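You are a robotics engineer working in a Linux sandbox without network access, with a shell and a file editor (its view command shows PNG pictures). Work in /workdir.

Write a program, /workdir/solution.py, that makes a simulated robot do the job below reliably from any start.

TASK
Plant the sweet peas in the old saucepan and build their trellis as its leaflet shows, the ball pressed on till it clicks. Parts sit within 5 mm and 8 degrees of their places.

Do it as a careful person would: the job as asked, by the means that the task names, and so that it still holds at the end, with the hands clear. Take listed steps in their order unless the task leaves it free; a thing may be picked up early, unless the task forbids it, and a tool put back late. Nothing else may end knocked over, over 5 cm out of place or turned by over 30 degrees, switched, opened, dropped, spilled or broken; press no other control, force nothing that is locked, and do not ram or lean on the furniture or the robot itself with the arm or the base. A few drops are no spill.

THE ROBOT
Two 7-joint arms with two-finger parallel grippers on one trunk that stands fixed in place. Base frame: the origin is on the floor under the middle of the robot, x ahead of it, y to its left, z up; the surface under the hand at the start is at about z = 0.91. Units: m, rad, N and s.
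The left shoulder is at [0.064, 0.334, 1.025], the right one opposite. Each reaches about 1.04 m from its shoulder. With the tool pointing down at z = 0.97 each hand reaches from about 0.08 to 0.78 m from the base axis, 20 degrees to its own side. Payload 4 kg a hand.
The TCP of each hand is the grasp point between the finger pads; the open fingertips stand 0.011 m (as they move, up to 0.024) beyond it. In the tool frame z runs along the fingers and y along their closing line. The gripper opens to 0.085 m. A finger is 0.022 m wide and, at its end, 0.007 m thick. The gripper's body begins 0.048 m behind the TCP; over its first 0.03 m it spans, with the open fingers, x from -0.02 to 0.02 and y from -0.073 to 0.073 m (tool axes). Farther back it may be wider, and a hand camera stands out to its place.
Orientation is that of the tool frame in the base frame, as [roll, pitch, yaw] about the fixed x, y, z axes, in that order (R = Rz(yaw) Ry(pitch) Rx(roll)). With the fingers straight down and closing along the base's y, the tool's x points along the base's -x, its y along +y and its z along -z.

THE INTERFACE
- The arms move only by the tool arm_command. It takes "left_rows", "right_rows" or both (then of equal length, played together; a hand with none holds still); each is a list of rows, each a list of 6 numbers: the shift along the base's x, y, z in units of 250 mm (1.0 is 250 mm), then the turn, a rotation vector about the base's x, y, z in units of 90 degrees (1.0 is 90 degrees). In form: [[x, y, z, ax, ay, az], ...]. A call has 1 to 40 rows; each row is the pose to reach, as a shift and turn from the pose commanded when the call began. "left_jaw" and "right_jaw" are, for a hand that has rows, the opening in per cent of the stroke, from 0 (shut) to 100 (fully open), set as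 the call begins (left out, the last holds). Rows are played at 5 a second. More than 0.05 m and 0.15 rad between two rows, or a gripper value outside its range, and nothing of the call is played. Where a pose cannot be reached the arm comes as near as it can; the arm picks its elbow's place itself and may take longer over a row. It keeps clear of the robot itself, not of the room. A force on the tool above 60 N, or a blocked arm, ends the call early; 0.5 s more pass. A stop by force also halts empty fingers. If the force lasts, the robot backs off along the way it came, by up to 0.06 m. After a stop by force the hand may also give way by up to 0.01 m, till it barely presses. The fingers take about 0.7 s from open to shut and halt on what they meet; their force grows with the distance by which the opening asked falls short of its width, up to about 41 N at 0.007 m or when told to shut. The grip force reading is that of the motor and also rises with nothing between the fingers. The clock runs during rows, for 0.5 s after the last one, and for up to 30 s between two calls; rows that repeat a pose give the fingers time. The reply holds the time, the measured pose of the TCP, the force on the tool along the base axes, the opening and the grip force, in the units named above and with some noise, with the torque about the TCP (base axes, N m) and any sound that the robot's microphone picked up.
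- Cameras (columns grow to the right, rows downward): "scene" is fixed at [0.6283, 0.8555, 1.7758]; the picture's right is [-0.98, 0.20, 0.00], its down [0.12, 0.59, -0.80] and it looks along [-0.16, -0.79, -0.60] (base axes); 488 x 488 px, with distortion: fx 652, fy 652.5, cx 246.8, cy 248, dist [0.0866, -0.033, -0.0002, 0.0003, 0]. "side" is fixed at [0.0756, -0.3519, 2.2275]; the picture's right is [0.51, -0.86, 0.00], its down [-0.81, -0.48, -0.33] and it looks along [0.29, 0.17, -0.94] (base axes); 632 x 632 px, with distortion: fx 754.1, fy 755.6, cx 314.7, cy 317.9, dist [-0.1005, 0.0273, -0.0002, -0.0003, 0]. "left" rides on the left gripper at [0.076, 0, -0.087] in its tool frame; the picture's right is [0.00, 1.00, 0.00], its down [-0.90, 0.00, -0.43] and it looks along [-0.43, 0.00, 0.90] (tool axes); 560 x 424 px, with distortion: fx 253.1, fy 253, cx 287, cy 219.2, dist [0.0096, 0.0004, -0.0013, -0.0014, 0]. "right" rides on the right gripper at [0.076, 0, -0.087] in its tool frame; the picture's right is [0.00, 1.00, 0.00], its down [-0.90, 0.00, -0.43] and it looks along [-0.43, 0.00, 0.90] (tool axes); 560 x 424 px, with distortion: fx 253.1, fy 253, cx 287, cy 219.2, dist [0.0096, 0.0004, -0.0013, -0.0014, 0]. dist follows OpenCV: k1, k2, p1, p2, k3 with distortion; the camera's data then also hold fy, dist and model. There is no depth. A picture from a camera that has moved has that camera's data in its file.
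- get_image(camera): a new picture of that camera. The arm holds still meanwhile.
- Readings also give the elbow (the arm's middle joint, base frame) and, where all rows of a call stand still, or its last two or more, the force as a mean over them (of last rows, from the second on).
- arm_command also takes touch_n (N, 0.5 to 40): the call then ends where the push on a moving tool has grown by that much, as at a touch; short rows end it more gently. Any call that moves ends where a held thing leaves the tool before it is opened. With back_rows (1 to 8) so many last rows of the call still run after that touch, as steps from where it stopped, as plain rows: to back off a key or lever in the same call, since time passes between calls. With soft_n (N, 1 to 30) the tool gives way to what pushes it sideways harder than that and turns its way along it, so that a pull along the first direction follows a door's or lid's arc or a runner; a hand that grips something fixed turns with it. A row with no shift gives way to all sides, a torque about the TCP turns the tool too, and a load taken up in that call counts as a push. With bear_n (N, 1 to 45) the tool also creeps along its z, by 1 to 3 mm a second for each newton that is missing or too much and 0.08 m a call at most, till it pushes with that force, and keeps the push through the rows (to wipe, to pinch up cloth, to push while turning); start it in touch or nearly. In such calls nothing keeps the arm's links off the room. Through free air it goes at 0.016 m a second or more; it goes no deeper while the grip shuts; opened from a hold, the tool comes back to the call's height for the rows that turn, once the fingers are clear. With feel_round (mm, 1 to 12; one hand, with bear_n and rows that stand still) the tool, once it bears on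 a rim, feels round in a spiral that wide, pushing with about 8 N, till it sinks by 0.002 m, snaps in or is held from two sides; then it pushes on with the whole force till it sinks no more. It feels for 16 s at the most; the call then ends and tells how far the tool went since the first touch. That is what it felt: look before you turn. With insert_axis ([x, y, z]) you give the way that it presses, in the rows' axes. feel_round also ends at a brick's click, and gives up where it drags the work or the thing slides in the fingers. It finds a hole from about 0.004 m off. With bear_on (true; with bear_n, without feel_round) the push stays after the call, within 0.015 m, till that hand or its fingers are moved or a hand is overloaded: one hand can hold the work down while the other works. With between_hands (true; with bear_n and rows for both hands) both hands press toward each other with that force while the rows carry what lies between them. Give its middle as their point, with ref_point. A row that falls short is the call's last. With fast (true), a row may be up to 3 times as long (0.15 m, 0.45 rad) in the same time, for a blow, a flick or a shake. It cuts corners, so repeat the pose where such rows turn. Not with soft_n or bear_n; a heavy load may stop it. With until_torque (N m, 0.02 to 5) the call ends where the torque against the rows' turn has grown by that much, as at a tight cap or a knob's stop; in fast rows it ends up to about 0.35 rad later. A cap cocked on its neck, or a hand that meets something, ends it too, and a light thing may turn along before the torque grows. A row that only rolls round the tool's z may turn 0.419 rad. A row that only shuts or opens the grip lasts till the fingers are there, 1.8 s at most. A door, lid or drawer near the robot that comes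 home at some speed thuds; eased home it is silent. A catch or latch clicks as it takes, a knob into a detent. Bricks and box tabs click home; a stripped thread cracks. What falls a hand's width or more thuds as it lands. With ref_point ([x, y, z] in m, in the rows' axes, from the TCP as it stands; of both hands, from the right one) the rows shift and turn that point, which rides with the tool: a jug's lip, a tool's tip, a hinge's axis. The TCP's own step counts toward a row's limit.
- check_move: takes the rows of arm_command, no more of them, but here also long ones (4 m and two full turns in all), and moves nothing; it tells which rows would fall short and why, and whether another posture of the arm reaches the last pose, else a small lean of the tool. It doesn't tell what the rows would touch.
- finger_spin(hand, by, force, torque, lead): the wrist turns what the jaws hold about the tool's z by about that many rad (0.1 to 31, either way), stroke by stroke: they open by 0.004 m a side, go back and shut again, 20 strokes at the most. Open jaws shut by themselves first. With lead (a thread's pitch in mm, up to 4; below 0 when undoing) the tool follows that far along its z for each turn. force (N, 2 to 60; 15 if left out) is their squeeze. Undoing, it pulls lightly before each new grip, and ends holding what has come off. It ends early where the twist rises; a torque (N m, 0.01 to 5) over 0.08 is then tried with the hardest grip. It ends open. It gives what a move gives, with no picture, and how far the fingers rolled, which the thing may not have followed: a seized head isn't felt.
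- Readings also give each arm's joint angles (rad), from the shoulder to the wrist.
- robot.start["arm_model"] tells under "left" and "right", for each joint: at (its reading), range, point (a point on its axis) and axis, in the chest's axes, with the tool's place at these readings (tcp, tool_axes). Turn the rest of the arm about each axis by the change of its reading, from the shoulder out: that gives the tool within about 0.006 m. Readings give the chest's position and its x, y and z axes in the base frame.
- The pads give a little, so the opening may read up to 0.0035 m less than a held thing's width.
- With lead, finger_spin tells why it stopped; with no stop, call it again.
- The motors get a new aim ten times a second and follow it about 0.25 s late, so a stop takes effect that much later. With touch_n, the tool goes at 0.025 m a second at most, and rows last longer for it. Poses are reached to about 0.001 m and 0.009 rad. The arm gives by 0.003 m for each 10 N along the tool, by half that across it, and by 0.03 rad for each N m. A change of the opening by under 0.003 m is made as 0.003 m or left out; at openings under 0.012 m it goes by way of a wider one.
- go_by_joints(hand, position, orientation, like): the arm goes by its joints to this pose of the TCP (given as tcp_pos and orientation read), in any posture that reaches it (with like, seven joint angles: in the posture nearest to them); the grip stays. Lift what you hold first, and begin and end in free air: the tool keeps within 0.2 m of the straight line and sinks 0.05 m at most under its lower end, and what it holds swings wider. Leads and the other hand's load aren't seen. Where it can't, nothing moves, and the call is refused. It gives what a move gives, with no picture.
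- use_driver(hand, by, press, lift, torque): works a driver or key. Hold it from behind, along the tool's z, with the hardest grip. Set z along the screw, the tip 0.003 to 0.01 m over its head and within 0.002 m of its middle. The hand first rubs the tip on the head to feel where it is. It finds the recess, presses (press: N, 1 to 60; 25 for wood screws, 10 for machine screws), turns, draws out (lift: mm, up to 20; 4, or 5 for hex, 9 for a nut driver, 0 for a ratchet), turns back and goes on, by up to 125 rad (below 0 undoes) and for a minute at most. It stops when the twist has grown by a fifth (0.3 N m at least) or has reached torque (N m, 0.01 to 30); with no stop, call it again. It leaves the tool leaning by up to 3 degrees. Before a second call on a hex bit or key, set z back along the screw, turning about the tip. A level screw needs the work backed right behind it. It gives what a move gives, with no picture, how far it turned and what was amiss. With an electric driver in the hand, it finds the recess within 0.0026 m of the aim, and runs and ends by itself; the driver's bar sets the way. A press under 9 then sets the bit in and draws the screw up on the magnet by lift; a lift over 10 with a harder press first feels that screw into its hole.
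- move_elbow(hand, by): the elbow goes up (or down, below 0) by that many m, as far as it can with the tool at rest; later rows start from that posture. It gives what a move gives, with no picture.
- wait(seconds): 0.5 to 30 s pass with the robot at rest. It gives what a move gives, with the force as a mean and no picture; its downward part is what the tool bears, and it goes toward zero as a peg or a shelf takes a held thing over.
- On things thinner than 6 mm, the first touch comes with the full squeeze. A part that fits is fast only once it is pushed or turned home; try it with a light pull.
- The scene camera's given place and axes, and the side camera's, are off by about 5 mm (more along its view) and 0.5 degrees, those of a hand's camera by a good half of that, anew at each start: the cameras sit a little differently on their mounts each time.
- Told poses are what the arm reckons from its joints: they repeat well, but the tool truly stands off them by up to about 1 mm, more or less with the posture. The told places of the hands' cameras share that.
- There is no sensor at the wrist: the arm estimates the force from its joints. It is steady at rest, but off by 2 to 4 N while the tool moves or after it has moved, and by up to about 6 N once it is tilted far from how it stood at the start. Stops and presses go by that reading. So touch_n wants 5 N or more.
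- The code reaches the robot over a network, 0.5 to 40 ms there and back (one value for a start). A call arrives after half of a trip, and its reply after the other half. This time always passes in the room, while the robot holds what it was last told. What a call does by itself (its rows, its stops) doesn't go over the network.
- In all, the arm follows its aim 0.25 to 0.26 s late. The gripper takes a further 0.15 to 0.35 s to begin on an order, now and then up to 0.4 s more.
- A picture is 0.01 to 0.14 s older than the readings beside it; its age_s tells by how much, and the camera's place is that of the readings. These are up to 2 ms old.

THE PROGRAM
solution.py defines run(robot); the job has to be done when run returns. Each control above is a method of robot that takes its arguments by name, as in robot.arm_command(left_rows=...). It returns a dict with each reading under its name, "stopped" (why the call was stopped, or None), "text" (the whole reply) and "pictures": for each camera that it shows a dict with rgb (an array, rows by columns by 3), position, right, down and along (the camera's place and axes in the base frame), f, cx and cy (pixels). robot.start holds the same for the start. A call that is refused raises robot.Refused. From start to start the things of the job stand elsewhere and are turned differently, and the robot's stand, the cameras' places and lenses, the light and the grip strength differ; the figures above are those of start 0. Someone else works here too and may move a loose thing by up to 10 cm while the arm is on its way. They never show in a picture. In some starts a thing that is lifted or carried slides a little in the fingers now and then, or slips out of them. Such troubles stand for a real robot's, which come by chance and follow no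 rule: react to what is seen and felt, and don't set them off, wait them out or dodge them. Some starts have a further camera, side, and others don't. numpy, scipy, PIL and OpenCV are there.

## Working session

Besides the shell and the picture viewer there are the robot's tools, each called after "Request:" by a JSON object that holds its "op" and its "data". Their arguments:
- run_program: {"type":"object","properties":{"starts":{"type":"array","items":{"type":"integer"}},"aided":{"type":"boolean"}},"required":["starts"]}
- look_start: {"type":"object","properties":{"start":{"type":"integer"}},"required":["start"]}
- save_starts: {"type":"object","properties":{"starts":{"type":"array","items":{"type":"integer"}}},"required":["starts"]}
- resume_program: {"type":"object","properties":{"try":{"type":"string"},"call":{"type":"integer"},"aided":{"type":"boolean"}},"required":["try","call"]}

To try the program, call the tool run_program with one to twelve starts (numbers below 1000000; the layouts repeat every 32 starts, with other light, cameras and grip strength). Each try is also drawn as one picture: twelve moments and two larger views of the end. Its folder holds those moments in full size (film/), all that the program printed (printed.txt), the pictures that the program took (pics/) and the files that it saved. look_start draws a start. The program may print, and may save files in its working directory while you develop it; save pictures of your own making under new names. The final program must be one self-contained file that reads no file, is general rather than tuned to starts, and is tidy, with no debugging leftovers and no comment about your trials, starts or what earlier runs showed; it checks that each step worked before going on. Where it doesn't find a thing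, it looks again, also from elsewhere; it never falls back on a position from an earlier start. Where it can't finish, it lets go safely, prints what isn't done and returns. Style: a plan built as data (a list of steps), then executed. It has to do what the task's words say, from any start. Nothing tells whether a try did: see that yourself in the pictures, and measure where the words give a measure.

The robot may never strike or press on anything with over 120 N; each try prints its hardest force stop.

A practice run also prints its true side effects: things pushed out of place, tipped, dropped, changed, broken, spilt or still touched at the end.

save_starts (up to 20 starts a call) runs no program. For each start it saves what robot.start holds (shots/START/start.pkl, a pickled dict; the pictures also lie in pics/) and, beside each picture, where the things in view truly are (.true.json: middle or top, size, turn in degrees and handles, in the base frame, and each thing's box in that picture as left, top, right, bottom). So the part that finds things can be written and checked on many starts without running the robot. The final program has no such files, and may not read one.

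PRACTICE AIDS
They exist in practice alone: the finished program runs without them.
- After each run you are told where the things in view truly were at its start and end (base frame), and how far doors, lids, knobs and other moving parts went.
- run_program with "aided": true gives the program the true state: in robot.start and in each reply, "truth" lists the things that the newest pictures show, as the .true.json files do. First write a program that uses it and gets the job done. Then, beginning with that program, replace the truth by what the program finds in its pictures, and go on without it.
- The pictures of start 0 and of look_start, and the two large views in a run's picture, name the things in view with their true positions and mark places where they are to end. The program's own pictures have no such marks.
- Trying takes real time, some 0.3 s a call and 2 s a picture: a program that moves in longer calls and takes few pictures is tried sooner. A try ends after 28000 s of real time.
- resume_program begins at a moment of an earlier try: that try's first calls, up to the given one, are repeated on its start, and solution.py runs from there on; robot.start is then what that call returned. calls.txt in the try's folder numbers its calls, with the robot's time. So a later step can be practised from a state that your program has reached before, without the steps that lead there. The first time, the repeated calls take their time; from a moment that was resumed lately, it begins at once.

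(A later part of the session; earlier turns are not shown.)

```bash
cd /workdir; cat src/f_mover.py
```

```text
# ---------------------------------------------------------------- moving

STROKE = 0.085
CAMERA = np.array([0.076, 0, -0.087])
LEVERS = np.array([0.7, 0.8, 0.55, 0.6, 0.3, 0.33, 0.12])    # how far each joint swings the hand, per rad
MARGIN = 0.01                                                # kept to spare on free paths
HAND_BULK = np.array([(0, 0, z, 0.046, 0.008) for z in (-0.12, -0.17, -0.22, -0.27)]
                     + [(0, y, z, r, 0.008) for z, r in ((-0.065, 0.04), (-0.012, 0.034)) for y in (-0.036, 0.036)]
                     + [(0.072, 0, -0.1, 0.034, 0.008), (0.055, 0, -0.155, 0.052, 0.008)])
NO_LOAD = np.zeros((0, 5))


def other(hand):
    return HANDS[hand == "left"]


def travel(a, b):
    return np.linalg.norm((a - b) * (LEVERS + 0.2), axis=-1)


def load_spheres(shape, in_tool):
    points = place(in_tool, shape.sparse)
    return np.c_[points, np.full((len(points), 2), (0.004, 0.006))]


def along(tools, spacing):
    """Tool poses on the straight ways between these, no farther apart than the spacing."""
    result = [tools[0]]
    for a, b in zip(tools, tools[1:]):
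        count = int(np.linalg.norm(difference(a, b) * (1, 1, 1, 0.2, 0.2, 0.2)) / spacing) + 1
        result += [between(a, b, (k + 1) / count) for k in range(count)]
    return np.array(result)


class Pathfinder:
    """Grows two trees of free ways in joint space till they meet, then straightens the path."""

    def __init__(self, arm, allowed, random):
        self.arm, self.allowed, self.random = arm, allowed, random

    @staticmethod
    def steps(a, b):
        return np.linspace(a, b, int(np.abs(b - a) @ LEVERS / 0.025) + 2)[1:]

    def free(self, a, b):
        postures = self.steps(a, b)
        return all(self.allowed(postures[k::4]).all() for k in (1, 3, 0, 2) if k < len(postures))

    def extend(self, tree, aim, branch=None):
        """Grow a branch (the nearest, if none is given) toward an aim; returns it, or None if it is stuck."""
        branch = branch or tree[travel(np.array([b[-1] for b in tree]), aim).argmin()]
        postures = self.steps(branch[-1], aim)
        for first in range(0, len(postures), 6):
            good = self.allowed(postures[first:first + 6])
            if not good.all():
                postures = postures[:int(0.75 * (first + good.argmin()))]
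                break
        if len(postures):
            tree.append(branch + [postures[-1]])
            return tree[-1]
        return None

    def sprout(self, end):
        """A tree that begins with the straight ways out of a tight spot."""
        tree, tool = [[end]], self.arm.forward(end[None])[0][0]
        for way in (Z, -tool[:3, 2], Z - tool[:3, 2], Z - X, Z + Y - X):
            branch = [end]
            for distance in (0.03, 0.07, 0.12, 0.18, 0.25):
                (aim,), (reached,) = self.arm.follow(branch[-1][None], shifted(tool, distance * unit(way)))
                branch = reached and self.arm.slack(aim) > 0.04 and self.extend(tree, aim, branch)
                if not branch or (branch[-1] != aim).any():
                    break
        return tree

    def between(self, start, goal):
        if self.free(start, goal):
            return [start, goal]
        trees = [self.sprout(start), self.sprout(goal)]
        for attempt in range(500):
            tree, facing = trees[attempt % 2], trees[1 - attempt % 2]
            near = tree[self.random.integers(len(tree))][-1]
            near = near + self.random.random() ** 2 * (facing[0][0] - near)
            aim = near + self.random.normal(0, self.random.uniform(0.05, 0.3 + attempt / 500), 7) * (1 - LEVERS / 2)
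            branch = self.extend(tree, np.clip(aim, self.arm.low + 0.06, self.arm.high - 0.06))
            answer = branch and self.extend(facing, branch[-1])
            if answer and (answer[-1] == branch[-1]).all():
                path = branch + answer[-2::-1]
                return self.straighten(path[::-1] if attempt % 2 else path)
        return None

    def straighten(self, path):
        for _ in range(3):
            short = [0]
            while short[-1] < len(path) - 1:
                short.append(next(k for k in range(len(path) - 1, short[-1], -1)
                                  if k == short[-1] + 1 or self.free(path[short[-1]], path[k])))
            path = [path[k] for k in short]
            for k in range(1, len(path) - 1):
                legs = travel(np.array(path[k - 1:k + 1]), np.array(path[k:k + 2]))
                straight = path[k - 1] + legs[0] / legs.sum() * (path[k + 1] - path[k - 1])
                for share in [0.5, 0.25] + [0.7 * joint for joint in np.eye(7)]:
                    nearer = path[k] + share * (straight - path[k])
                    if travel(nearer, path[k]) > 0.04 and self.free(path[k - 1], nearer) and self.free(nearer, path[k + 1]):
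                        path[k] = nearer
        return path


class Mover:
    """The robot's readings, cameras and moves."""

    def __init__(self, robot, room):
        self.robot, self.room, self.readings = robot, room, robot.start
        self.arms = {hand: Arm(robot.start, hand) for hand in HANDS}
        self.mounts = {hand: np.eye(4) for hand in HANDS}
        self.loads = {hand: NO_LOAD for hand in HANDS}
        self.least_widths = {hand: 0.0 for hand in HANDS}
        self.snapped = False
        self.random = np.random.default_rng(0)

    def tool(self, hand):
        rotation = Rotation.from_euler("xyz", self.readings[hand + "_orientation"]).as_matrix()
        return pose(self.readings[hand + "_tcp_pos"], rotation)

    def posture(self, hand):
        return np.array(self.readings[hand + "_joint angles"])

    def width(self, hand):
        return float(np.clip(self.readings[hand + "_width"], 0, STROKE))

    def body(self, hand):
        return self.arms[hand].spheres(self.posture(hand)[None], hand_spheres(self.width(hand)))[0]

    def bulk(self, hand, postures=None):
        """The arm as a few large spheres, now or in each of these postures."""
        postures = self.posture(hand)[None] if postures is None else postures
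        return self.arms[hand].spheres(postures, np.vstack([HAND_BULK, self.loads[hand][::6] + (0, 0, 0, 0.01, 0)]))

    def view(self, hand):
        picture = self.robot.get_image(camera=hand)["pictures"][hand]
        return View(picture, hand, self.mounts[hand], np.vstack([self.body(h) for h in HANDS]))

    def take_load(self, hand, spheres):
        self.loads[hand] = spheres
        self.least_widths[hand] = self.width(hand) - 0.006 if len(spheres) else 0.0

    def call(self, control, **arguments):
        """Use a control of the robot; returns why it was stopped, if it was."""
        try:
            self.readings = getattr(self.robot, control)(**arguments)
        except self.robot.Refused as refusal:
            raise NoRoom(f"the robot refused a move: {refusal}") from refusal
        self.snapped |= bool(re.search("heard:.*(snap|click)", self.readings["text"]))
        for hand in HANDS:
            if len(self.loads[hand]) and ("left the tool" in (self.readings["stopped"] or "")
                                          or self.width(hand) < self.least_widths[hand]):
                self.take_load(hand, NO_LOAD)
                raise Slipped(f"the part slipped out of the {hand} hand")
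        return self.readings["stopped"]

    def jaw(self, hand, width):
        opening = float(np.clip(100 * width / STROKE, 0, 100))
        return self.call("arm_command", **{hand + "_rows": [[0.0] * 6], hand + "_jaw": opening})

    def line(self, hand, goal, speed=0.1, **options):
        """Move straight; returns why the move was stopped, if it was."""
        step = difference(self.tool(hand), goal)
        count = int(min(max(np.linalg.norm(step[:3]) / (0.2 * speed), np.linalg.norm(step[3:]) / 0.1), 39)) + 1
        rows = np.outer(np.arange(1, count + 1) / count, step / np.repeat([0.25, np.pi / 2], 3))
        return self.call("arm_command", **{hand + "_rows": rows.tolist()}, **options)

    def feel(self, hand, goal, speed, force=6):
        """Go to a pose unless something bears against it, through a passing rub; returns the way that is left."""
        left = np.inf
        for _ in range(6):
            touched = self.line(hand, goal, speed, touch_n=force)
            left, before = np.linalg.norm(difference(self.tool(hand), goal)[:3]), left
            if not touched:
                return 0.0
            if left < 0.002 or left > before - 0.001:
                break
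        return left

    def rise(self, hand, height):
        """Go straight up toward a height, as far as the arm and the room allow."""
        arm, start, posture = self.arms[hand], self.tool(hand), self.posture(hand)[None]
        at_tool = np.vstack([hand_spheres(self.width(hand)), self.loads[hand]])
        others, goal = np.vstack([self.bulk(other(hand))[0], MAST]), start

        def spare(q):
            return min(self.room.gap(arm.spheres(q, at_tool))[0], apart(self.bulk(hand, q), others)[0])

        least = min(spare(posture), 0) - 0.002
        while goal[2, 3] < height:
            posture, (reached,) = arm.follow(posture, shifted(goal, 0.01 * Z))
            if not reached or arm.slack(posture) < 0.03 or spare(posture) < least:
                break
            goal = shifted(goal, 0.01 * Z)
        if goal is not start:
            self.line(hand, goal)

    def routes(self, hand, tools, margin=0.0):
        """Arm postures along straight moves through these tool poses: (postures, room to spare)."""
        arm = self.arms[hand]
        tools = along(tools, 0.04)
        route = arm.postures(tools[0])[:, None]
        for tool in tools[1:]:
            if len(route):
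                q, reached = arm.follow(route[:, -1], tool)
                route = np.concatenate([route, q[:, None]], 1)[reached & (arm.slack(q) > 0.05)]
        if not len(route):
            return route, np.zeros(0)
        links = arm.link_spheres(arm.forward(route.reshape(-1, 7))[1])
        fixed = MAST + [(*self.arms[other(hand)].shoulder + z * Z, 0.06, 0.04) for z in (0, 0.1, 0.2, 0.3)]
        spare = np.minimum(self.room.gap(links), apart(links, fixed)).reshape(route.shape[:2]).min(1)
        keep = spare > margin
        return route[keep], np.minimum(spare, 0.15 * arm.slack(route).min(1))[keep]

    def path(self, hand, goal):
        """Postures from here to a goal, with free and straight ways between them in joint space."""
        arm, load = self.arms[hand], self.loads[hand]
        at_tool = np.vstack([hand_spheres(self.width(hand)), load])
        others = np.vstack([self.bulk(other(hand))[0], MAST])

        def spare(postures):
            """Room to the things and the robot; the hand stays off the table, and a load low over it."""
            spheres = arm.spheres(postures, at_tool)
            lowest = (spheres[..., 2] - spheres[..., 3])[:, len(arm.LINKS):].min(1)
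            x, _, z = spheres[:, -len(load):, :3].mean(1).T
            return np.c_[self.room.gap(spheres), apart(self.bulk(hand, postures), others), lowest - TABLE - 0.07,
                         np.minimum(x - front, TABLE + 0.52 - z) if len(load) else np.ones(len(x))]

        def allowed(postures):
            """Near an end that is itself tight, less room is asked for."""
            gained = widening * np.abs(postures[:, None] - ends) @ LEVERS
            return (spare(postures) > np.minimum((at_ends + gained[..., None]).min(1), MARGIN)).all(1)

        ends = np.array([self.posture(hand), goal])
        for widening, inset in ((0.06, 0.06), (0.02, 0.02), (0.008, -0.06)):
            front = self.room.back - TABLE_DEPTH + inset
            at_ends = spare(ends) - (0.002, 0.002, 0.01, 0.02)
            path = Pathfinder(arm, allowed, self.random).between(*ends)
            if path:
                return path
        return None

    def swing(self, hand, start, goal):
        """Go by the joints, in pieces that keep the tool near a straight line."""
        tools = self.arms[hand].forward(np.linspace(start, goal, 17))[0]
        points, largest = tools[:, :3, 3], np.abs(goal - start).max()
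        if largest < 0.003:
            return
        if np.linalg.norm(points - np.linspace(points[0], points[-1], 17), axis=1).max() < 0.1 \
                and points[:, 2].min() > points[[0, -1], 2].min() - 0.03 and largest < 1.1:
            with warnings.catch_warnings():
                warnings.filterwarnings("ignore", "Gimbal lock")
                orientation = Rotation.from_matrix(tools[-1, :3, :3]).as_euler("xyz").tolist()
            try:
                stopped = self.call("go_by_joints", hand=hand, position=points[-1].tolist(), orientation=orientation,
                                    like=goal.tolist())
            except NoRoom:
                stopped = largest < 0.15 and self.line(hand, tools[-1])
            if stopped:
                raise Trouble(f"the {hand} arm was {stopped}")
            if largest < 0.15 or np.abs(difference(self.tool(hand), tools[-1])).max() < 0.03:
                return
        self.swing(hand, start, (start + goal) / 2)
        self.swing(hand, (start + goal) / 2, goal)

    def go(self, hand, route, may_ask=True, lookout=lambda: None):
        """Go to the first posture of a route, with a lookout before each leg; the other arm makes way for all of it."""
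        sweep = np.vstack(self.bulk(hand, route))
        if apart(self.bulk(other(hand)), sweep) < MARGIN and may_ask:
            self.make_way(other(hand), sweep)
        path = self.path(hand, route[0])
        if path is None and may_ask:
            self.make_way(other(hand), np.vstack(self.bulk(hand, np.linspace(self.posture(hand), route[0], 6))))
            path = self.path(hand, route[0])
        if path is None:
            raise NoRoom(f"no free way for the {hand} arm")
        for start, goal in zip(path, path[1:]):
            lookout()
            self.swing(hand, start, goal)

    def take_up(self, hand, options, sweep=NO_LOAD, may_ask=False):
        """Go to one of these (cost, tool pose), the cheapest with the way there counted in."""
        at_tool = np.vstack([hand_spheres(self.width(hand)), self.loads[hand]])
        others = np.vstack([MAST, sweep] + ([] if may_ask else [self.bulk(other(hand))[0]]))
        found, count = [], 0
        for cost, tool in options:
            if apart(carry(tool[None], HAND_BULK), others) > MARGIN \
                    and self.room.gap(carry(tool[None], at_tool)) > 1.5 * MARGIN:
                routes, spare = self.routes(hand, [tool], MARGIN)
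                if len(routes):
                    clear = apart(self.bulk(hand, routes[:, 0]), others)
                    costs = cost + travel(routes[:, 0], self.posture(hand)) - 20 * np.minimum(spare, clear)
                    if clear.max() > 1.5 * MARGIN:
                        best = np.where(clear > 1.5 * MARGIN, costs, np.inf).argmin()
                        found.append((costs[best], routes[best]))
                        count += 1
            if count == 40:
                break
        for _, route in sorted(found, key=lambda option: option[0])[:3]:
            try:
                return self.go(hand, route, may_ask)
            except NoRoom:
                continue
        raise NoRoom(f"no free place for the {hand} hand")

    def make_way(self, hand, sweep):
        side, here = SIDES[hand], self.tool(hand)
        tools = [shifted(pointing(azimuth, tilt, above), (x, side * y, z)) for x, y, z, azimuth, tilt, above
                 in product((0.24, 0.33), (0.2, 0.3, 0.4), np.arange(1.12, 1.7, 0.12), (-40, 0, 40), (15, 60), (0, 1))]
        tools += [shifted(here, (-x, side * y, z)) for x, y, z in product((0, 0.06, 0.12), repeat=3)]
        options = [(np.linalg.norm(difference(here, tool) * (2, 2, 2, 0.5, 0.5, 0.5)), tool) for tool in tools]
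        options.sort(key=lambda option: option[0])
        try:
            self.take_up(hand, options, sweep + (0, 0, 0, 0.03, 0))
        except NoRoom:
            self.take_up(hand, options, sweep)

    def park(self, hand):
        """Take a hand well clear of everything."""
        things = [np.c_[place(t.frame, t.shape.sparse[::10]), np.full((len(t.shape.sparse[::10]), 2), (0.05, 0))]
                  for t in self.room.things if t.frame is not None]
        if things and apart(self.bulk(hand), np.vstack(things)) < 0:
            self.make_way(hand, np.vstack(things))

    def watch(self, hand, *aim, **options):
        self.aim_camera(hand, *aim, **options)
        return self.view(hand)

    def aim_camera(self, hand, points, distance, dislike, sweep=NO_LOAD, ignore=(), may_ask=False):
        """Turn a camera on these points from a direction that is little disliked and that nothing blocks."""
        points = np.reshape(points, (-1, 3))
        middle = (points.min(0) + points.max(0)) / 2
        blocking = self.bulk(other(hand))[0, :0 if may_ask else None] if sweep is NO_LOAD else self.body(other(hand))
        here = self.tool(hand)
        options = []
        for azimuth, elevation, farther in product(range(0, 360, 15), (10, 25, 40, 55, 70), (1, 1.3, 1.7)):
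            toward = polar(np.cos(np.radians(elevation)), azimuth, np.sin(np.radians(elevation)))
            eye = middle + farther * distance * toward
            if np.linalg.norm(eye - self.arms[hand].shoulder) > 0.9 or dislike(azimuth, elevation) > 10:
                continue
            hidden = 1 - self.room.in_sight(eye, points, np.vstack([blocking, MAST]), ignore).mean()
            for roll in range(0, 360, 90):
                tool = pointing(azimuth + 180, 90 - elevation, False) @ turn(Z, roll) @ turn(Y, 10)
                tool = shifted(tool, eye - place(tool, CAMERA))
                cost = dislike(azimuth, elevation) + 8 * hidden + 3 * (farther - 1)
                options.append((cost + 0.3 * np.linalg.norm(difference(here, tool)[3:]), tool))
        self.take_up(hand, sorted(options, key=lambda option: option[0]), sweep, may_ask)
```

```bash
cd /workdir; cat src/h_eyes.py
```

```text
# ---------------------------------------------------------------- finding things

TOP = ((0.2, 0.75), (-0.68, 0.3))        # the part of the table that is searched
# hand, the middle of what it looks at, and the camera's azimuth and elevation as seen from there
SURVEY = [("left", (0.45, 0.0), 170, 70), ("right", (0.45, -0.38), 170, 70),
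          ("left", (0.58, -0.15), 90, 70), ("right", (0.58, -0.38), 110, 70),
          ("left", (0.36, -0.2), 90, 55), ("right", (0.4, -0.45), 130, 70),
          ("left", (0.55, -0.35), 70, 55), ("left", (0.5, 0.1), 120, 70)]
CALIBRATION = {"left": [(180, 70), (120, 40), (75, 55), (200, 40)], "right": [(180, 70), (200, 40), (255, 55), (150, 45)]}


def near_to(azimuth, elevation):
    """A dislike of camera directions that grows with their distance from this one."""
    return lambda a, e: (abs((a - azimuth + 180) % 360 - 180) * np.cos(np.radians(elevation)) + abs(e - elevation)) / 10


def around(frame, reach):
    return [(max(low, middle - reach), min(high, middle + reach)) for middle, (low, high) in zip(frame[:2, 3], TOP)]


def in_fingers(shape, frame, pads):
    """A guess for a part between two pads. The label's outline says little about its turn, so that is kept."""
    if shape is LABEL:
        return Guess(shape, frame, (0.004, 0.002, 0.004, 0.03, 0.08, 0.0005), pose(pads[:3, 3], frame[:3, :3]))
    return Guess(shape, frame, (0.004, 0.001, 0.004, 0.02, 0.08, 0.04), pads)


class Eyes:
    """Keeps the places of the things up to date."""

    def __init__(self, mover, room):
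        self.mover, self.room = mover, room
        self.pan, self.rack = room.things[:2]

    def heed(self, views, *but):
        for view in views:
            view.heed([thing for thing in self.room.things
                       if thing.frame is not None and (thing not in but or thing.shape is PAN)])

    @staticmethod
    def resting(thing, frame, doubt=0.01):
        """A guess for a thing that rests on something level."""
        leaning = {CANE: 0.02, LABEL: 0.01, BALL: 0.15}.get(thing.shape, 0.002)
        turning = 0.03 if thing.shape is LABEL and frame[2, 2] > 0.9 else 0.3
        return Guess(thing.looks, frame, (doubt, doubt, 0.0001, leaning, leaning, turning))

    def find(self, thing, views, area, fallen=False, ignore=(), least_score=0.25):
        """Search an area for a thing; tells whether it was found."""
        self.heed(views, thing, *ignore)
        twins = [t.frame for t in self.room.things if t.shape is thing.shape and t is not thing and t.frame is not None]
        guesses = []
        for rest in thing.rests[:None if fallen else 1]:
            upright = rest[2, 2] > 0.9
            yaws = range(-60, 60, 5) if upright and thing.period in (120, 360) else \
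                [0] if upright and not thing.period else range(0, 180 if upright else 360, 10)
            for score, frame in search(thing.looks, [rest], yaws, views, area):
                guess = self.resting(thing, frame)
                if score > least_score:
                    fit([guess], views)
                    if guess.quality > 0.5 and all(np.linalg.norm((guess.frame - t)[:3, 3]) > 0.02 for t in twins):
                        guesses.append((score * guess.quality, guess.frame))
        if guesses:
            thing.frame = max(guesses, key=lambda guess: guess[0])[1]
            self.find_turn(thing, views, 0)
        return bool(guesses)

    def find_turn(self, thing, views, margin):
        """Hoops and the ball look much the same however they are turned, so try all turns; a new one has to win by a margin."""
        if thing.shape in (BLUE_HOOP, WHITE_HOOP, BALL):
            centre = pose(place(thing.frame, BALL_NECK * Z * (thing.shape is BALL)))
            guesses = [self.resting(thing, centre @ turn(Z, a) @ inverse(centre) @ thing.frame)
                       for a in np.linspace(0, thing.period or 360, 16, endpoint=False)]
            for guess in guesses:
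                fit([guess], views, FINE)
            thing.frame = max(guesses, key=lambda guess: guess.share + margin * (guess is guesses[0])).frame

    @staticmethod
    def find_in_fingers(shape, pads, frame, views):
        """The best guess for a held part, which may have slid between the pads and turned about its own axis."""
        def merit(guess):
            """The farther a guess is from where the part was, the better it has to fit."""
            moved = np.linalg.norm(place(guess.frame, shape.sparse) - place(frame, shape.sparse), axis=1).max()
            return guess.share - min(1.5 * moved, 0.15) - 0.01 * (guess is not still)

        def best_of(so_far, frames):
            guesses = [in_fingers(shape, candidate, pads) for candidate in frames]
            for guess in guesses:
                fit([guess], views)
            return max([so_far] + [guess for guess in guesses if guess.quality > 0.45], key=merit)

        still = in_fingers(shape, frame, pads)
        fit([still], views, FINE)
        best = best_of(still, [shifted(frame, -depth * Z) for depth in (0, 0.006, 0.012, 0.018, 0.024)])
        if shape is not SEEDLING:
            best = best_of(best, search_fingers(shape, pads, frame, views))
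        if shape in (BLUE_HOOP, WHITE_HOOP):
            best = best_of(best, [best.frame @ turn(Z, degrees) for degrees in (-24, -18, -12, -6, 6, 12, 18, 24)])
        return best

    def find_racked(self, thing, views, fallen):
        """Find a cane or the label in the rack; tells whether it is there."""
        if self.rack.frame is None or thing.shape not in (CANE, LABEL):
            return False
        self.heed(views, thing)
        self.rack.frame = self.rack.frame @ turn(Z, 180 * (self.rack.frame[0, 0] < 0))
        free = [slot for slot in RACK_SLOTS if all(t.slot is not slot for t in self.room.things)]
        guesses = [self.resting(thing, self.rack.frame @ slot, 0.004) for slot in free]
        for guess in guesses:
            fit([guess], views)
        best = max(range(len(free)), key=lambda k: guesses[k].quality)
        if guesses[best].quality > (0.2 if len(free) == 1 and not fallen else 0.5):
            thing.frame, thing.slot = guesses[best].frame, free[best]
        return thing.slot is not None

    def confirm(self, thing, views, doubt=0.01):
        """Refine a thing's place if it is still about where it was. What stands in the rack counts as one thing."""
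        racked = [t for t in self.room.things if t.slot is not None]
        if thing in racked or (thing is self.rack and racked):
            self.heed(views, *racked)
            shape = Shape(pieces_of((t.shape, t.slot) for t in racked))
            guess = Guess(shape, self.rack.frame, (doubt, doubt, 0.0001, 0.003, 0.003, 10 * doubt), pose(thing.frame[:3, 3]))
            thing = self.rack
        else:
            self.heed(views, thing)
            guess = self.resting(thing, thing.frame, doubt)
        fit([guess], views)
        if guess.quality > 0.4:
            self.move(thing, guess.frame)
            self.find_turn(thing, views, 0.08)
        return guess.quality > 0.4

    def move(self, thing, frame):
        """Note a thing's new place; what stands in it goes along."""
        for part in self.room.things:
            if thing is self.rack and part.slot is not None:
                part.frame = frame @ part.slot
            if thing is self.pan and part.placed:
                part.frame = frame @ inverse(thing.frame) @ part.frame
        thing.frame = frame

    def look_round(self, things, views=(), least=0, fallen=False):
        """Look from one place after another till all these things are found."""
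        views = list(views)
        for count, (hand, target, azimuth, elevation) in enumerate(SURVEY, 1):
            if len(self.mover.loads[hand]):
                hand = other(hand)
            try:
                views.append(self.mover.watch(hand, (*target, TABLE + 0.05), 0.4, near_to(azimuth, elevation),
                                              ignore=self.room.things, may_ask=True))
            except Trouble as trouble:
                print(f"One look is left out: {trouble}.")
            if count >= least and all([self.spot(thing, views, TOP, fallen) for thing in things]):
                return views
        raise Trouble("not found: " + ", ".join(thing.name for thing in things if thing.frame is None))

    def look_down(self, frame, distance, ignore):
        """A view from above of the table at this place, if a free hand can get there."""
        hand = HANDS[bool(frame[1, 3] < -0.12)]
        try:
            return [self.mover.watch(other(hand) if len(self.mover.loads[hand]) else hand, (*frame[:2, 3], TABLE + 0.04),
                                     distance, near_to(170, 70), ignore=ignore, may_ask=True)]
        except NoRoom as trouble:
            print(f"One look is left out: {trouble}.")
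            return []

    def spot(self, thing, views, area, fallen):
        """Whether a thing's place is known, or can be told from these views."""
        return thing.frame is not None or self.find_racked(thing, views, fallen) \
            or (fallen or thing.shape is not LABEL) and self.find(thing, views, area, fallen)

    def find_again(self, thing, views, fallen=False):
        """Find a thing that is not where it was: near there first, then anywhere."""
        lost = [thing]
        if thing.slot is not None:
            lost = [self.rack] + [t for t in self.room.things if t.slot is not None]
        stood = lost[0].frame
        for hand in HANDS:
            if np.linalg.norm((self.mover.tool(hand) - stood)[:2, 3]) < 0.3:
                self.mover.rise(hand, TABLE + max(t.shape.high[2] for t in lost) + 0.08)
        views = views + self.look_down(stood, 0.36, lost)
        for t in lost:
            t.frame = t.slot = None
        if not all([self.spot(t, views, around(stood, 0.15), fallen) for t in lost]):
            views = self.look_round(lost, views, fallen=True)
        self.confirm(thing, views)

    def check_pan(self, hand):
        """Find the pan again with this hand's camera, as one thing with what stands in it."""
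        pan, planted, views = self.pan, [thing for thing in self.room.things if thing.placed], []
        pieces = pieces_of((t.shape, inverse(pan.frame) @ t.frame) for t in planted if t.shape is not SEEDLING)
        whole = Thing(pan.name, Shape(pan.looks.pieces + pieces), pan.period, pan.rests)
        for azimuth in (90, 170, 130):
            views.append(self.mover.watch(hand, place(pan.frame, whole.shape.middle), 0.32,
                                          near_to(SIDES[hand] * azimuth, 50), ignore=planted))
            if len(views) > 1 and self.find(whole, views, around(pan.frame, 0.13), ignore=planted, least_score=0):
                return self.move(pan, whole.frame)
        raise Trouble("the saucepan is not found again")

    def find_at(self, part, frames):
        """Find a part close to one of these poses, if need be with a look from elsewhere; tells whether it is there."""
        views = [self.mover.view(hand) for hand in HANDS]
        for azimuth in (150, 210, None):
            self.heed(views, part)
            guesses = [Guess(part.looks, frame, (0.003, 0.003, 0.004, 0.04, 0.04, 0.02)) for frame in frames]
            for guess in guesses:
                fit([guess], views)
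            best = max(guesses, key=lambda guess: guess.share + 0.05 * (guess is guesses[0]))
            if best.quality > 0.45:
                part.frame = best.frame
                return True
            if azimuth:
                views.append(self.mover.watch(HANDS[azimuth > 180], place(frames[0], part.shape.middle), 0.26,
                                              near_to(azimuth, 40), ignore=[part], may_ask=True))
        return False

    def find_missing(self, but):
        missing = [thing for thing in self.room.things if thing.frame is None and thing is not but]
        if missing:
            self.look_round(missing, fallen=True)

    def survey(self):
        """Find everything from above, then learn from close looks at the pan how the cameras sit."""
        mover, room = self.mover, self.room
        views = [mover.view(hand) for hand in HANDS]
        room.measure(views)
        for hand in HANDS:
            tool = mover.tool(hand)
            mover.line(hand, shifted(tool @ turn(Y, -20), max(room.floor + 0.05 - tool[2, 3], 0) * Z))
        views = self.look_round(room.things, views, least=2)
        room.floor = TABLE
        for hand, directions in CALIBRATION.items():
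            views += [mover.watch(hand, place(self.pan.frame, FERRULES), 0.24, near_to(*direction), may_ask=True)
                      for direction in directions]
        sharp = [thing for thing in room.things if thing.shape in (PAN, BLUE_HOOP, WHITE_HOOP, DOME)]
        self.heed(views, *sharp)
        mover.mounts = fit([self.resting(thing, thing.frame) for thing in sharp], views, calibrate=True)
        for view in views:
            view.frame = view.told @ mover.mounts[view.hand]
        room.measure(views)
        ball = next(thing for thing in room.things if thing.shape is BALL)
        views += self.look_down(ball.frame, 0.25, [ball])
        for thing in room.things:
            if thing.slot is None:
                self.confirm(thing, views)
```

```bash
cd /workdir; cat src/i_job.py
```

```text
# ---------------------------------------------------------------- the job

OPEN = 0.014              # how much wider than a part the fingers open
BACK = pose((0, 0, -0.045))
NUDGES = [polar(0.0012, a) for a in (0, 180, 90, 270)]
LABEL_TWISTS = np.diff([0, 0, 5, -5, 10, -10, 0])     # degrees from one try to the next
TRIES = 12


@dataclass
class Held:
    part: Thing
    hand: str
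    in_tool: np.ndarray
    width: float
    slot: np.ndarray       # where it stood in the rack, if it did
    awkward: bool          # whether it has to be put aside and taken anew
    mishaps: int = 0
    doubts: set = field(default_factory=set)    # what has been given a second look on its way


class Planner:
    """Chooses hands, grips and ways. A way is its cost and a list of tool poses."""

    def __init__(self, mover, room):
        self.mover, self.room = mover, room
        self.pan, self.rack = room.things[:2]

    def hand_gap(self, tools, at_tool, ignore=()):
        return self.room.gap(carry(along(tools, 0.012), at_tool), ignore).min()

    def exits(self, part, lift):
        """Lists of shifts that free a resting part: straight up or, from under something, to a side first."""
        points = place(part.frame, part.shape.cloud[::2])
        spheres = np.c_[points, np.full((len(points), 2), (0.003, self.room.leeway))]

        def free(shifts):
            frames = along([pose(shift) for shift in [0.004 * Z] + shifts], 0.004)[1:]
            return self.room.gap(carry(frames, spheres), [part]).min() > 0

        if part.slot is not None or part.frame[2, 3] > TABLE + 0.035 or free([lift * Z]):
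            return [[lift * Z]]
        sides = [polar(distance, a, 0.004) for distance, a in product((0.015, 0.04, 0.07), range(0, 360, 30))]
        return [[side, side + lift * Z] for side in sides if free([side, side + lift * Z])][:5] or [[lift * Z]]

    def ways_to_take(self, part, grip, exits):
        """Before the part, at it, and on till it is lifted."""
        opened, shut = hand_spheres(grip.width + OPEN), hand_spheres(grip.width)
        for same in part.alike():
            hold = part.frame @ same @ grip.tool
            if hold[2, 2] > 0.05 or self.room.gap(carry(hold[None], opened)) < 0:
                continue
            for shifts, before in product(exits, (hold @ BACK, shifted(hold, 0.07 * Z))):
                tools = [before, hold] + [shifted(hold, shift) for shift in shifts]
                spare = min(self.hand_gap(tools[:1], opened) - 0.002, self.hand_gap(tools[:2], opened),
                            self.hand_gap(tools[1:], shut, [part]))
                if spare > 0:
                    yield 150 * max(0.006 - spare, 0), tools
                    break

    def ways_to_put(self, part, in_tool, width, target):
        """High over the target, at its entry, seated, and let go."""
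        opened, shut = hand_spheres(width + OPEN / 2), hand_spheres(width)
        for frame in target.entries:
            entry = frame @ inverse(in_tool)
            high, seated = shifted(entry, target.hover * Z), shifted(entry, -target.depth * Z)
            if seated[2, 2] > 0.65 or self.room.gap(carry(seated[None], opened), [part]) < 0:
                continue
            spare = min(self.hand_gap([high], shut, [part]) - 0.002, self.hand_gap([high, seated], shut, [part]))
            stood, part.frame = part.frame, seated @ in_tool
            touching = min(self.hand_gap([seated], opened) - 0.0005, 0)
            for away in (seated @ BACK, shifted(seated, 0.07 * Z)):
                leaving = min(self.hand_gap([away], opened) - 0.002, self.hand_gap([seated, away], opened) - touching)
                if leaving > 0:
                    break
            part.frame = stood
            if min(spare, leaving) > 0:
                yield 150 * max(0.006 - min(spare, leaving), 0), [high, entry, seated, away]

    def with_routes(self, hand, ways):
        """(cost, tool poses, postures) for each posture in which an arm can go these ways."""
        options = []
        for cost, tools in ways:
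            across = max(-SIDES[hand] * place(tools[1], -0.2 * Z)[1], 0)
            options += [(cost + 5 * across + 40 * max(0.03 - room, 0), tools, route)
                        for route, room in zip(*self.mover.routes(hand, tools))]
        return options

    def choose(self, part, target, lift, leeway):
        """The best hand, grip and way of taking a part such that it can be put at a target, or None."""
        self.room.leeway, best = leeway, (np.inf,)
        exits = self.exits(part, lift)
        for grip in sorted(part.grips, key=lambda grip: grip.cost):
            if grip.cost + 0.8 > best[0]:
                break
            takes = list(self.ways_to_take(part, grip, exits))
            puts = list(self.ways_to_put(part, inverse(grip.tool), grip.width, target)) if takes else []
            for hand in HANDS if puts else ():
                first = self.with_routes(hand, takes)
                second = self.with_routes(hand, puts) if first else []
                ends = np.array([route[0] for _, _, route in second])
                for cost, tools, route in first if second else ():
                    total = grip.cost + cost + 0.25 * travel(route[0], self.mover.posture(hand)) \
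                        + np.min([option[0] for option in second] + 0.5 * travel(ends, route[-1])) \
                        + 1.5 * part.failures.count(hand)
                    best = min(best, (total, hand, grip, tools, route), key=lambda option: option[0])
        return best[1:] or None

    def way_to_put(self, held, targets):
        """The best tool poses and postures for putting the held part at the first of these targets that it can reach."""
        leeways = [leeway for leeway in LEEWAYS if leeway >= self.room.leeway]
        for target, self.room.leeway in product(targets, leeways):
            options = self.with_routes(held.hand, self.ways_to_put(held.part, held.in_tool, held.width, target))
            if options:
                here = self.mover.posture(held.hand)
                return min(options, key=lambda option: option[0] + 0.5 * travel(option[2][0], here))[1:]
        held.awkward = True
        raise NoRoom(f"the {held.part.name} cannot be put there as it is held")

    def in_pan(self, step, part):
        """The step's seat as a target."""
        entry, low = step.entry_pose(self.pan), step.mates[0] is self.pan
        return Target([entry @ same for same in part.alike()], step.entry - max(step.drop, 0), 0.06 if low else 0.035)

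    def on_table(self, part, leans=(np.eye(4),)):
        """The most open spot of the table as a target; the part may arrive with a lean that it loses when let go."""
        room = self.room
        spots = np.array(list(product(np.arange(max(0.28, room.back - 0.33), room.back - 0.13, 0.01),
                                      np.arange(room.wall + 0.14, room.wall + 0.66, 0.01))))
        others = np.vstack([place(t.frame, t.shape.sparse) for t in room.things if t is not part and t.frame is not None])
        spot = spots[cKDTree(others[:, :2]).query(spots)[0].argmax()]
        rest, entries = part.rests[-1 if part.shape in (CANE, LABEL) else 0], []
        for yaw, same, lean in product(range(0, 360, 20), part.alike(30) if rest[2, 2] < 0.9 else [np.eye(4)], leans):
            frame = turn(Z, yaw) @ rest @ same @ lean
            foot = np.r_[place(frame, part.shape.middle)[:2], place(frame, part.shape.cloud)[:, 2].min()]
            entries.append(shifted(frame, (*spot, TABLE) - foot))
        return Target(entries, 0.0, 0.06)

    def asides(self, held):
        """Targets where the held part can wait, the best first."""
        part, closing = held.part, held.in_tool[1, :3]
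        targets = [self.on_table(part, [turn(closing, way * lean) for way in ((1, -1) if lean else (1,))])
                   for lean in (0, 15, 30, 45, 60, 90)]
        if held.slot is not None:
            entry = self.rack.frame @ held.slot @ pose(SLOT_DEPTH * Z)
            targets.insert(0, Target([entry @ same for same in part.alike()], SLOT_DEPTH, 0.02))
        return targets


class Gardener:
    """Carries out the steps."""

    def __init__(self, robot):
        self.room = Room()
        self.room.things, self.steps = make_plan()
        self.pan = self.room.things[0]
        self.mover = Mover(robot, self.room)
        self.eyes = Eyes(self.mover, self.room)
        self.planner = Planner(self.mover, self.room)
        self.held = None

    def choose(self, step):
        """The part for a step and how to take it; also whether it has to be put aside and taken anew."""
        planner = self.planner
        parts = sorted((part for part in step.parts if not part.placed),
                       key=lambda part: np.linalg.norm((part.frame - self.pan.frame)[:2, 3]))
        for (leeway, aside), part in product([(0, False), (0.002, False), (0, True), (0.004, False), (0.004, True)], parts):
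            target = planner.on_table(part) if aside else planner.in_pan(step, part)
            stuck = np.linalg.norm((part.frame - step.entry_pose(self.pan))[:2, 3]) < 0.015
            lift = max(0.065 if part.shape is CANE else 0.05, stuck * ((step.entry_pose(self.pan) - part.frame)[2, 3] + 0.01))
            choice = planner.choose(part, target, lift, leeway)
            if choice:
                return (part, aside, *choice)
        raise Trouble(f"no grip fits the {parts[0].name}")

    def take(self, step):
        """Pick up a part for this step."""
        mover = self.mover
        for _ in range(5):
            part, aside, hand, grip, tools, route = self.choose(step)
            part.failures.append(hand)
            mover.jaw(hand, grip.width + OPEN)
            mover.go(hand, route)
            part.failures.pop()
            expected, views = part.frame, [mover.view(hand)]
            if not self.eyes.confirm(part, views, 0.0015):
                print(f"The {part.name} is not where it was; looking for it.")
                self.eyes.find_again(part, views + [mover.view(other(hand))])
                continue
            change = difference(tools[1], part.frame @ inverse(expected) @ tools[1])
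            if np.linalg.norm(change[:3]) < 0.005:
                break
        else:
            raise Trouble(f"the {part.name} does not stay where it is seen")
        before, hold, *way_out = (shifted(tool, change[:3]) for tool in tools)
        mover.line(hand, before)
        if mover.feel(hand, hold, 0.025, 8) > 0.002:
            mover.line(hand, before)
            raise Trouble(f"the fingers met something on their way to the {part.name}")
        mover.jaw(hand, grip.width - 0.008 if part.shape is SEEDLING else 0)
        if abs(mover.width(hand) - grip.width) > 0.004:
            mover.jaw(hand, grip.width + OPEN)
            mover.line(hand, before)
            raise Trouble(f"the fingers did not close on the {part.name}")
        self.held = Held(part, hand, inverse(hold) @ part.frame, mover.width(hand), part.slot, aside)
        mover.take_load(hand, load_spheres(part.shape, self.held.in_tool))
        part.frame = part.slot = None
        for tool in way_out:
            mover.line(hand, tool, speed=0.04)

    def observe(self, points, elevation, route):
        """Bring the other hand's camera to where it sees these points across the view of the holding hand's camera."""
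        hand = self.held.hand
        own = heading(place(self.mover.tool(hand), CAMERA) - np.reshape(points, (-1, 3)).mean(0))

        def dislike(azimuth, above):
            return abs(above - elevation) / 20 + 3 * np.cos(np.radians(azimuth - own)) ** 2

        self.mover.jaw(other(hand), STROKE)
        try:
            self.mover.aim_camera(other(hand), points, 0.24, dislike, np.vstack(self.mover.bulk(hand, route)))
        except NoRoom:
            print("The second camera finds no good place; going on with what it sees.")

    def pads(self):
        return self.mover.tool(self.held.hand) @ pose((fingertip(self.held.width) - 0.006) * Z)

    def measure(self, mates=(), half_hidden=False):
        """Find the held part and its mates in new pictures; returns its pose in the tool, and if the mates were seen."""
        held, views = self.held, [self.mover.view(hand) for hand in HANDS]
        tool = self.mover.tool(held.hand)
        self.eyes.heed(views, *mates)
        part = in_fingers(held.part.shape, tool @ held.in_tool, self.pads())
        for view in views if part.shape is LABEL else ():
            view.free *= view.uncovered(np.array([[*place(part.frame, 0.1 * Z), 0.018]]))    # its top is in shadow
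        if not half_hidden:
            part = self.eyes.find_in_fingers(part.shape, self.pads(), part.frame, views)
        guesses = [Guess(mate.looks, mate.frame, (0.002, 0.002, 0.0005, *[0.002 if mate is self.pan else 0.015] * 2, 0.02))
                   for mate in mates]
        fit(guesses, views)
        fit([part] + guesses, views, FINE)
        seen = [(mate, guess) for mate, guess in zip(mates, guesses) if guess.quality > 0.25]
        missed = any(guess.quality < 0.15 and max(guess.count) > 40 for guess in guesses)
        for mate, guess in seen:
            mate.frame = guess.frame
        return inverse(tool) @ part.frame if part.quality > 0.25 else held.in_tool, bool(seen) and not missed

    def check_grip(self, mates=()):
        """Measure, and plan anew if the part has slid in the fingers or its mates are not where they were."""
        (in_tool, seen), held = self.measure(mates), self.held
        tool, points = self.mover.tool(held.hand), held.part.shape.sparse
        moves = place(tool @ in_tool, points) - place(tool @ held.in_tool, points)
        held.in_tool, self.mover.loads[held.hand] = in_tool, load_spheres(held.part.shape, in_tool)
        if np.linalg.norm(moves, axis=1).max() > 0.008:
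            self.mover.rise(held.hand, self.mover.tool(held.hand)[2, 3] - moves[:, 2].min())
            raise Moved(f"the {held.part.name} has slid in the fingers")
        if mates and not seen and "pan" not in held.doubts:
            held.doubts.add("pan")
            self.eyes.check_pan(other(held.hand))
            raise Moved("the saucepan needed another look")

    def glance(self):
        """On the way, see with the holding hand's camera if the part is still in place; if in doubt, fetch the other."""
        held, shape = self.held, self.held.part.shape
        if "grip" in held.doubts or "white" in shape.inner:
            return
        guess = in_fingers(shape, self.mover.tool(held.hand) @ held.in_tool, self.pads())
        fit([guess], [self.mover.view(held.hand)])
        if guess.quality < 0.35:
            held.doubts.add("grip")
            self.observe(place(guess.frame, shape.middle), 20, self.mover.posture(held.hand)[None])
            self.check_grip()
            raise Moved(f"the {held.part.name} needed another look")

    def carry(self, targets):
        """Bring the held part over a target, with an eye on the grip; returns the way down and the arm's route."""
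        tools, route = self.planner.way_to_put(self.held, targets)
        self.mover.go(self.held.hand, route, lookout=self.glance)
        return tools, route

    def aim(self, step, height):
        """The tool's pose that brings the held part, with the least turn, to this height above its entry."""
        held = self.held
        entry, now = step.entry_pose(self.pan), self.mover.tool(held.hand) @ held.in_tool
        same = max(held.part.alike(1), key=lambda same: np.trace(now[:3, :3].T @ (entry @ same)[:3, :3]))
        return shifted(entry @ same @ inverse(held.in_tool), height * Z)

    def line_up(self, step):
        """Hold the part just above its entry, and correct that till the cameras agree."""
        for _ in range(4):
            self.mover.line(self.held.hand, self.aim(step, 0.01), speed=0.05)
            self.check_grip(step.mates)
            if np.linalg.norm(difference(self.mover.tool(self.held.hand), self.aim(step, 0.01))[:2]) < 0.0012:
                break

    def insert(self, step):
        """Lower the part onto its seat; where it catches, look again and try a little turned or to the side."""
        mover, hand = self.mover, self.held.hand
        mover.snapped = False
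        twists = LABEL_TWISTS if self.held.part.shape is LABEL else (0, 0)
        for degrees, nudge in [(degrees, np.zeros(3)) for degrees in twists] + [(0, nudge) for nudge in NUDGES]:
            self.held.in_tool = self.held.in_tool @ turn(Z, degrees)
            self.line_up(step)
            above, inside, seated = (shifted(self.aim(step, height), nudge) for height in (0.004, -0.007, step.drop - step.entry))
            mover.line(hand, above, speed=0.02)
            if mover.feel(hand, inside, 0.006) < 0.003:
                self.press(seated) if step.snaps else mover.feel(hand, seated, 0.02)
            if step.snaps and mover.snapped:
                return
            in_tool, _ = self.measure(step.mates, half_hidden=step.mates[0] is self.pan)
            if not step.snaps and self.is_seated(step, self.held.part, mover.tool(hand) @ in_tool):
                self.held.in_tool = in_tool
                return
            height = (mover.tool(hand) - self.aim(step, -step.entry))[2, 3]
            mover.line(hand, shifted(mover.tool(hand), (step.entry + 0.004 - height) * Z), speed=0.02)
        raise Trouble(f"the {self.held.part.name} does not go into its place")

    def is_seated(self, step, part, frame):
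        seat = shifted(step.entry_pose(self.pan), -step.entry * Z)
        misses = [difference(seat @ same, frame) for same in part.alike(2)]
        miss = min(misses, key=lambda miss: np.linalg.norm(miss[3:]))
        return np.linalg.norm(miss[:3]) < (0.009 if part.shape is SEEDLING else 0.005) and np.linalg.norm(miss[3:]) < 0.14

    def press(self, seated):
        """Press the held part on, harder each time till it snaps, and ease off again."""
        mover, hand = self.mover, self.held.hand
        for force in (18, 24, 30):
            goal = shifted(seated, -0.0009 * force * Z)
            if not mover.snapped and not mover.line(hand, goal, speed=0.008, touch_n=force):
                mover.line(hand, shifted(mover.tool(hand), (mover.tool(hand) - goal)[:3, 3]), speed=0.02)

    def let_go(self, away):
        """Open the fingers and draw them back by this much."""
        mover, held = self.mover, self.held
        mover.line(held.hand, shifted(mover.tool(held.hand), 0.001 * Z), speed=0.005)
        held.part.frame, self.held = mover.tool(held.hand) @ held.in_tool, None
        mover.take_load(held.hand, NO_LOAD)
        mover.jaw(held.hand, held.width + OPEN / 2)
        goal = shifted(mover.tool(held.hand), away)
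        if mover.feel(held.hand, goal, 0.025, 8) > 0.01:
            mover.jaw(held.hand, held.width + 2 * OPEN)
            mover.feel(held.hand, goal, 0.025, 8)

    def put(self, step):
        """Bring the held part to its seat and leave it there."""
        (_, _, seated, away), route = self.carry([self.planner.in_pan(step, self.held.part)])
        points = place(step.entry_pose(self.pan), [polar(CIRCLE, a) for a in CANE_ANGLES] if len(step.mates) == 3 else [0 * Z])
        self.observe(np.vstack([points, points + 0.015 * Z]), step.watch_from, route)
        self.check_grip(step.mates)
        self.insert(step)
        self.let_go((away - seated)[:3, 3])

    def put_aside(self):
        """Set the held part down, so that it can be taken anew."""
        mover, held = self.mover, self.held
        (_, entry, seated, away), _ = self.carry(self.planner.asides(held))
        mover.line(held.hand, shifted(entry, 0.015 * Z), speed=0.05)
        if mover.feel(held.hand, shifted(seated, -0.002 * Z), 0.015) > 0.015:
            mover.line(held.hand, shifted(entry, 0.03 * Z), speed=0.05)
            held.slot = None
            raise Trouble(f"the {held.part.name} met something as it was put aside")
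        self.let_go((away - seated)[:3, 3])

    def put_down(self):
        """Lower the held part onto whatever is under it, and let go."""
        hand = self.held.hand
        if len(self.mover.loads[hand]):
            lowest = place(self.mover.tool(hand) @ self.held.in_tool, self.held.part.shape.cloud)[:, 2].min()
            self.mover.feel(hand, shifted(self.mover.tool(hand), (TABLE - lowest) * Z), 0.025)
        self.let_go(0.05 * Z)

    def check(self, step, part, hand):
        """See where a part that has left a hand has come to rest; tells whether that is its seat."""
        seat = shifted(step.entry_pose(self.pan), -step.entry * Z)
        if np.linalg.norm((part.frame - seat)[:2, 3]) < 0.02:
            same = max(part.alike(1), key=lambda same: np.trace(part.frame[:3, :3].T @ (seat @ same)[:3, :3]))
            if self.eyes.find_at(part, [seat @ same, part.frame]):
                part.placed = self.is_seated(step, part, part.frame)
                if part.placed and part.shape is SEEDLING:
                    self.pan.looks = SMALL_MARKS
                return part.placed
        self.eyes.find_again(part, [self.mover.view(hand)], fallen=True)
        return False

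    def attempt(self, step):
        """Take a part, unless one is held, and put it in its seat or aside; tells whether the step is done."""
        self.eyes.find_missing(self.held and self.held.part)
        try:
            if not self.held:
                self.take(step)
            held = self.held
            self.put_aside() if held.awkward else self.put(step)
        except Slipped:
            held = self.held
            print(f"The {held.part.name} has slipped out of the fingers.")
            self.let_go(np.zeros(3))
        return self.check(step, held.part, held.hand)

    def carry_out(self, step):
        """Do one step, and set right what goes wrong on the way."""
        for _ in range(TRIES):
            try:
                if self.attempt(step):
                    return
            except Trouble as trouble:
                print(f"Step '{step.name}': {trouble}.")
                if self.held and not isinstance(trouble, Moved):
                    self.held.mishaps += 1
                    self.held.awkward |= self.held.mishaps > 1 and self.held.part.shape is not LABEL
        raise Trouble(f"step '{step.name}' keeps failing")

    def clear_away(self):
        """Set down what is still held, and take both hands away from the work."""
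        setting_down = [self.put_aside, self.put_aside, self.put_down]
        for action in setting_down + [partial(self.mover.park, hand) for hand in HANDS]:
            try:
                if self.held or action not in setting_down:
                    action()
            except Trouble as trouble:
                print(f"While clearing away: {trouble}.")

    def work(self):
        left = list(self.steps)
        try:
            self.eyes.survey()
            while left:
                self.carry_out(left[0])
                left.pop(0)
        except Trouble as trouble:
            print(f"Giving up: {trouble}.")
        self.clear_away()
        print("Not done: " + "; ".join(step.name for step in left) + "." if left else "All steps are done.")


def run(robot):
    Gardener(robot).work()
```

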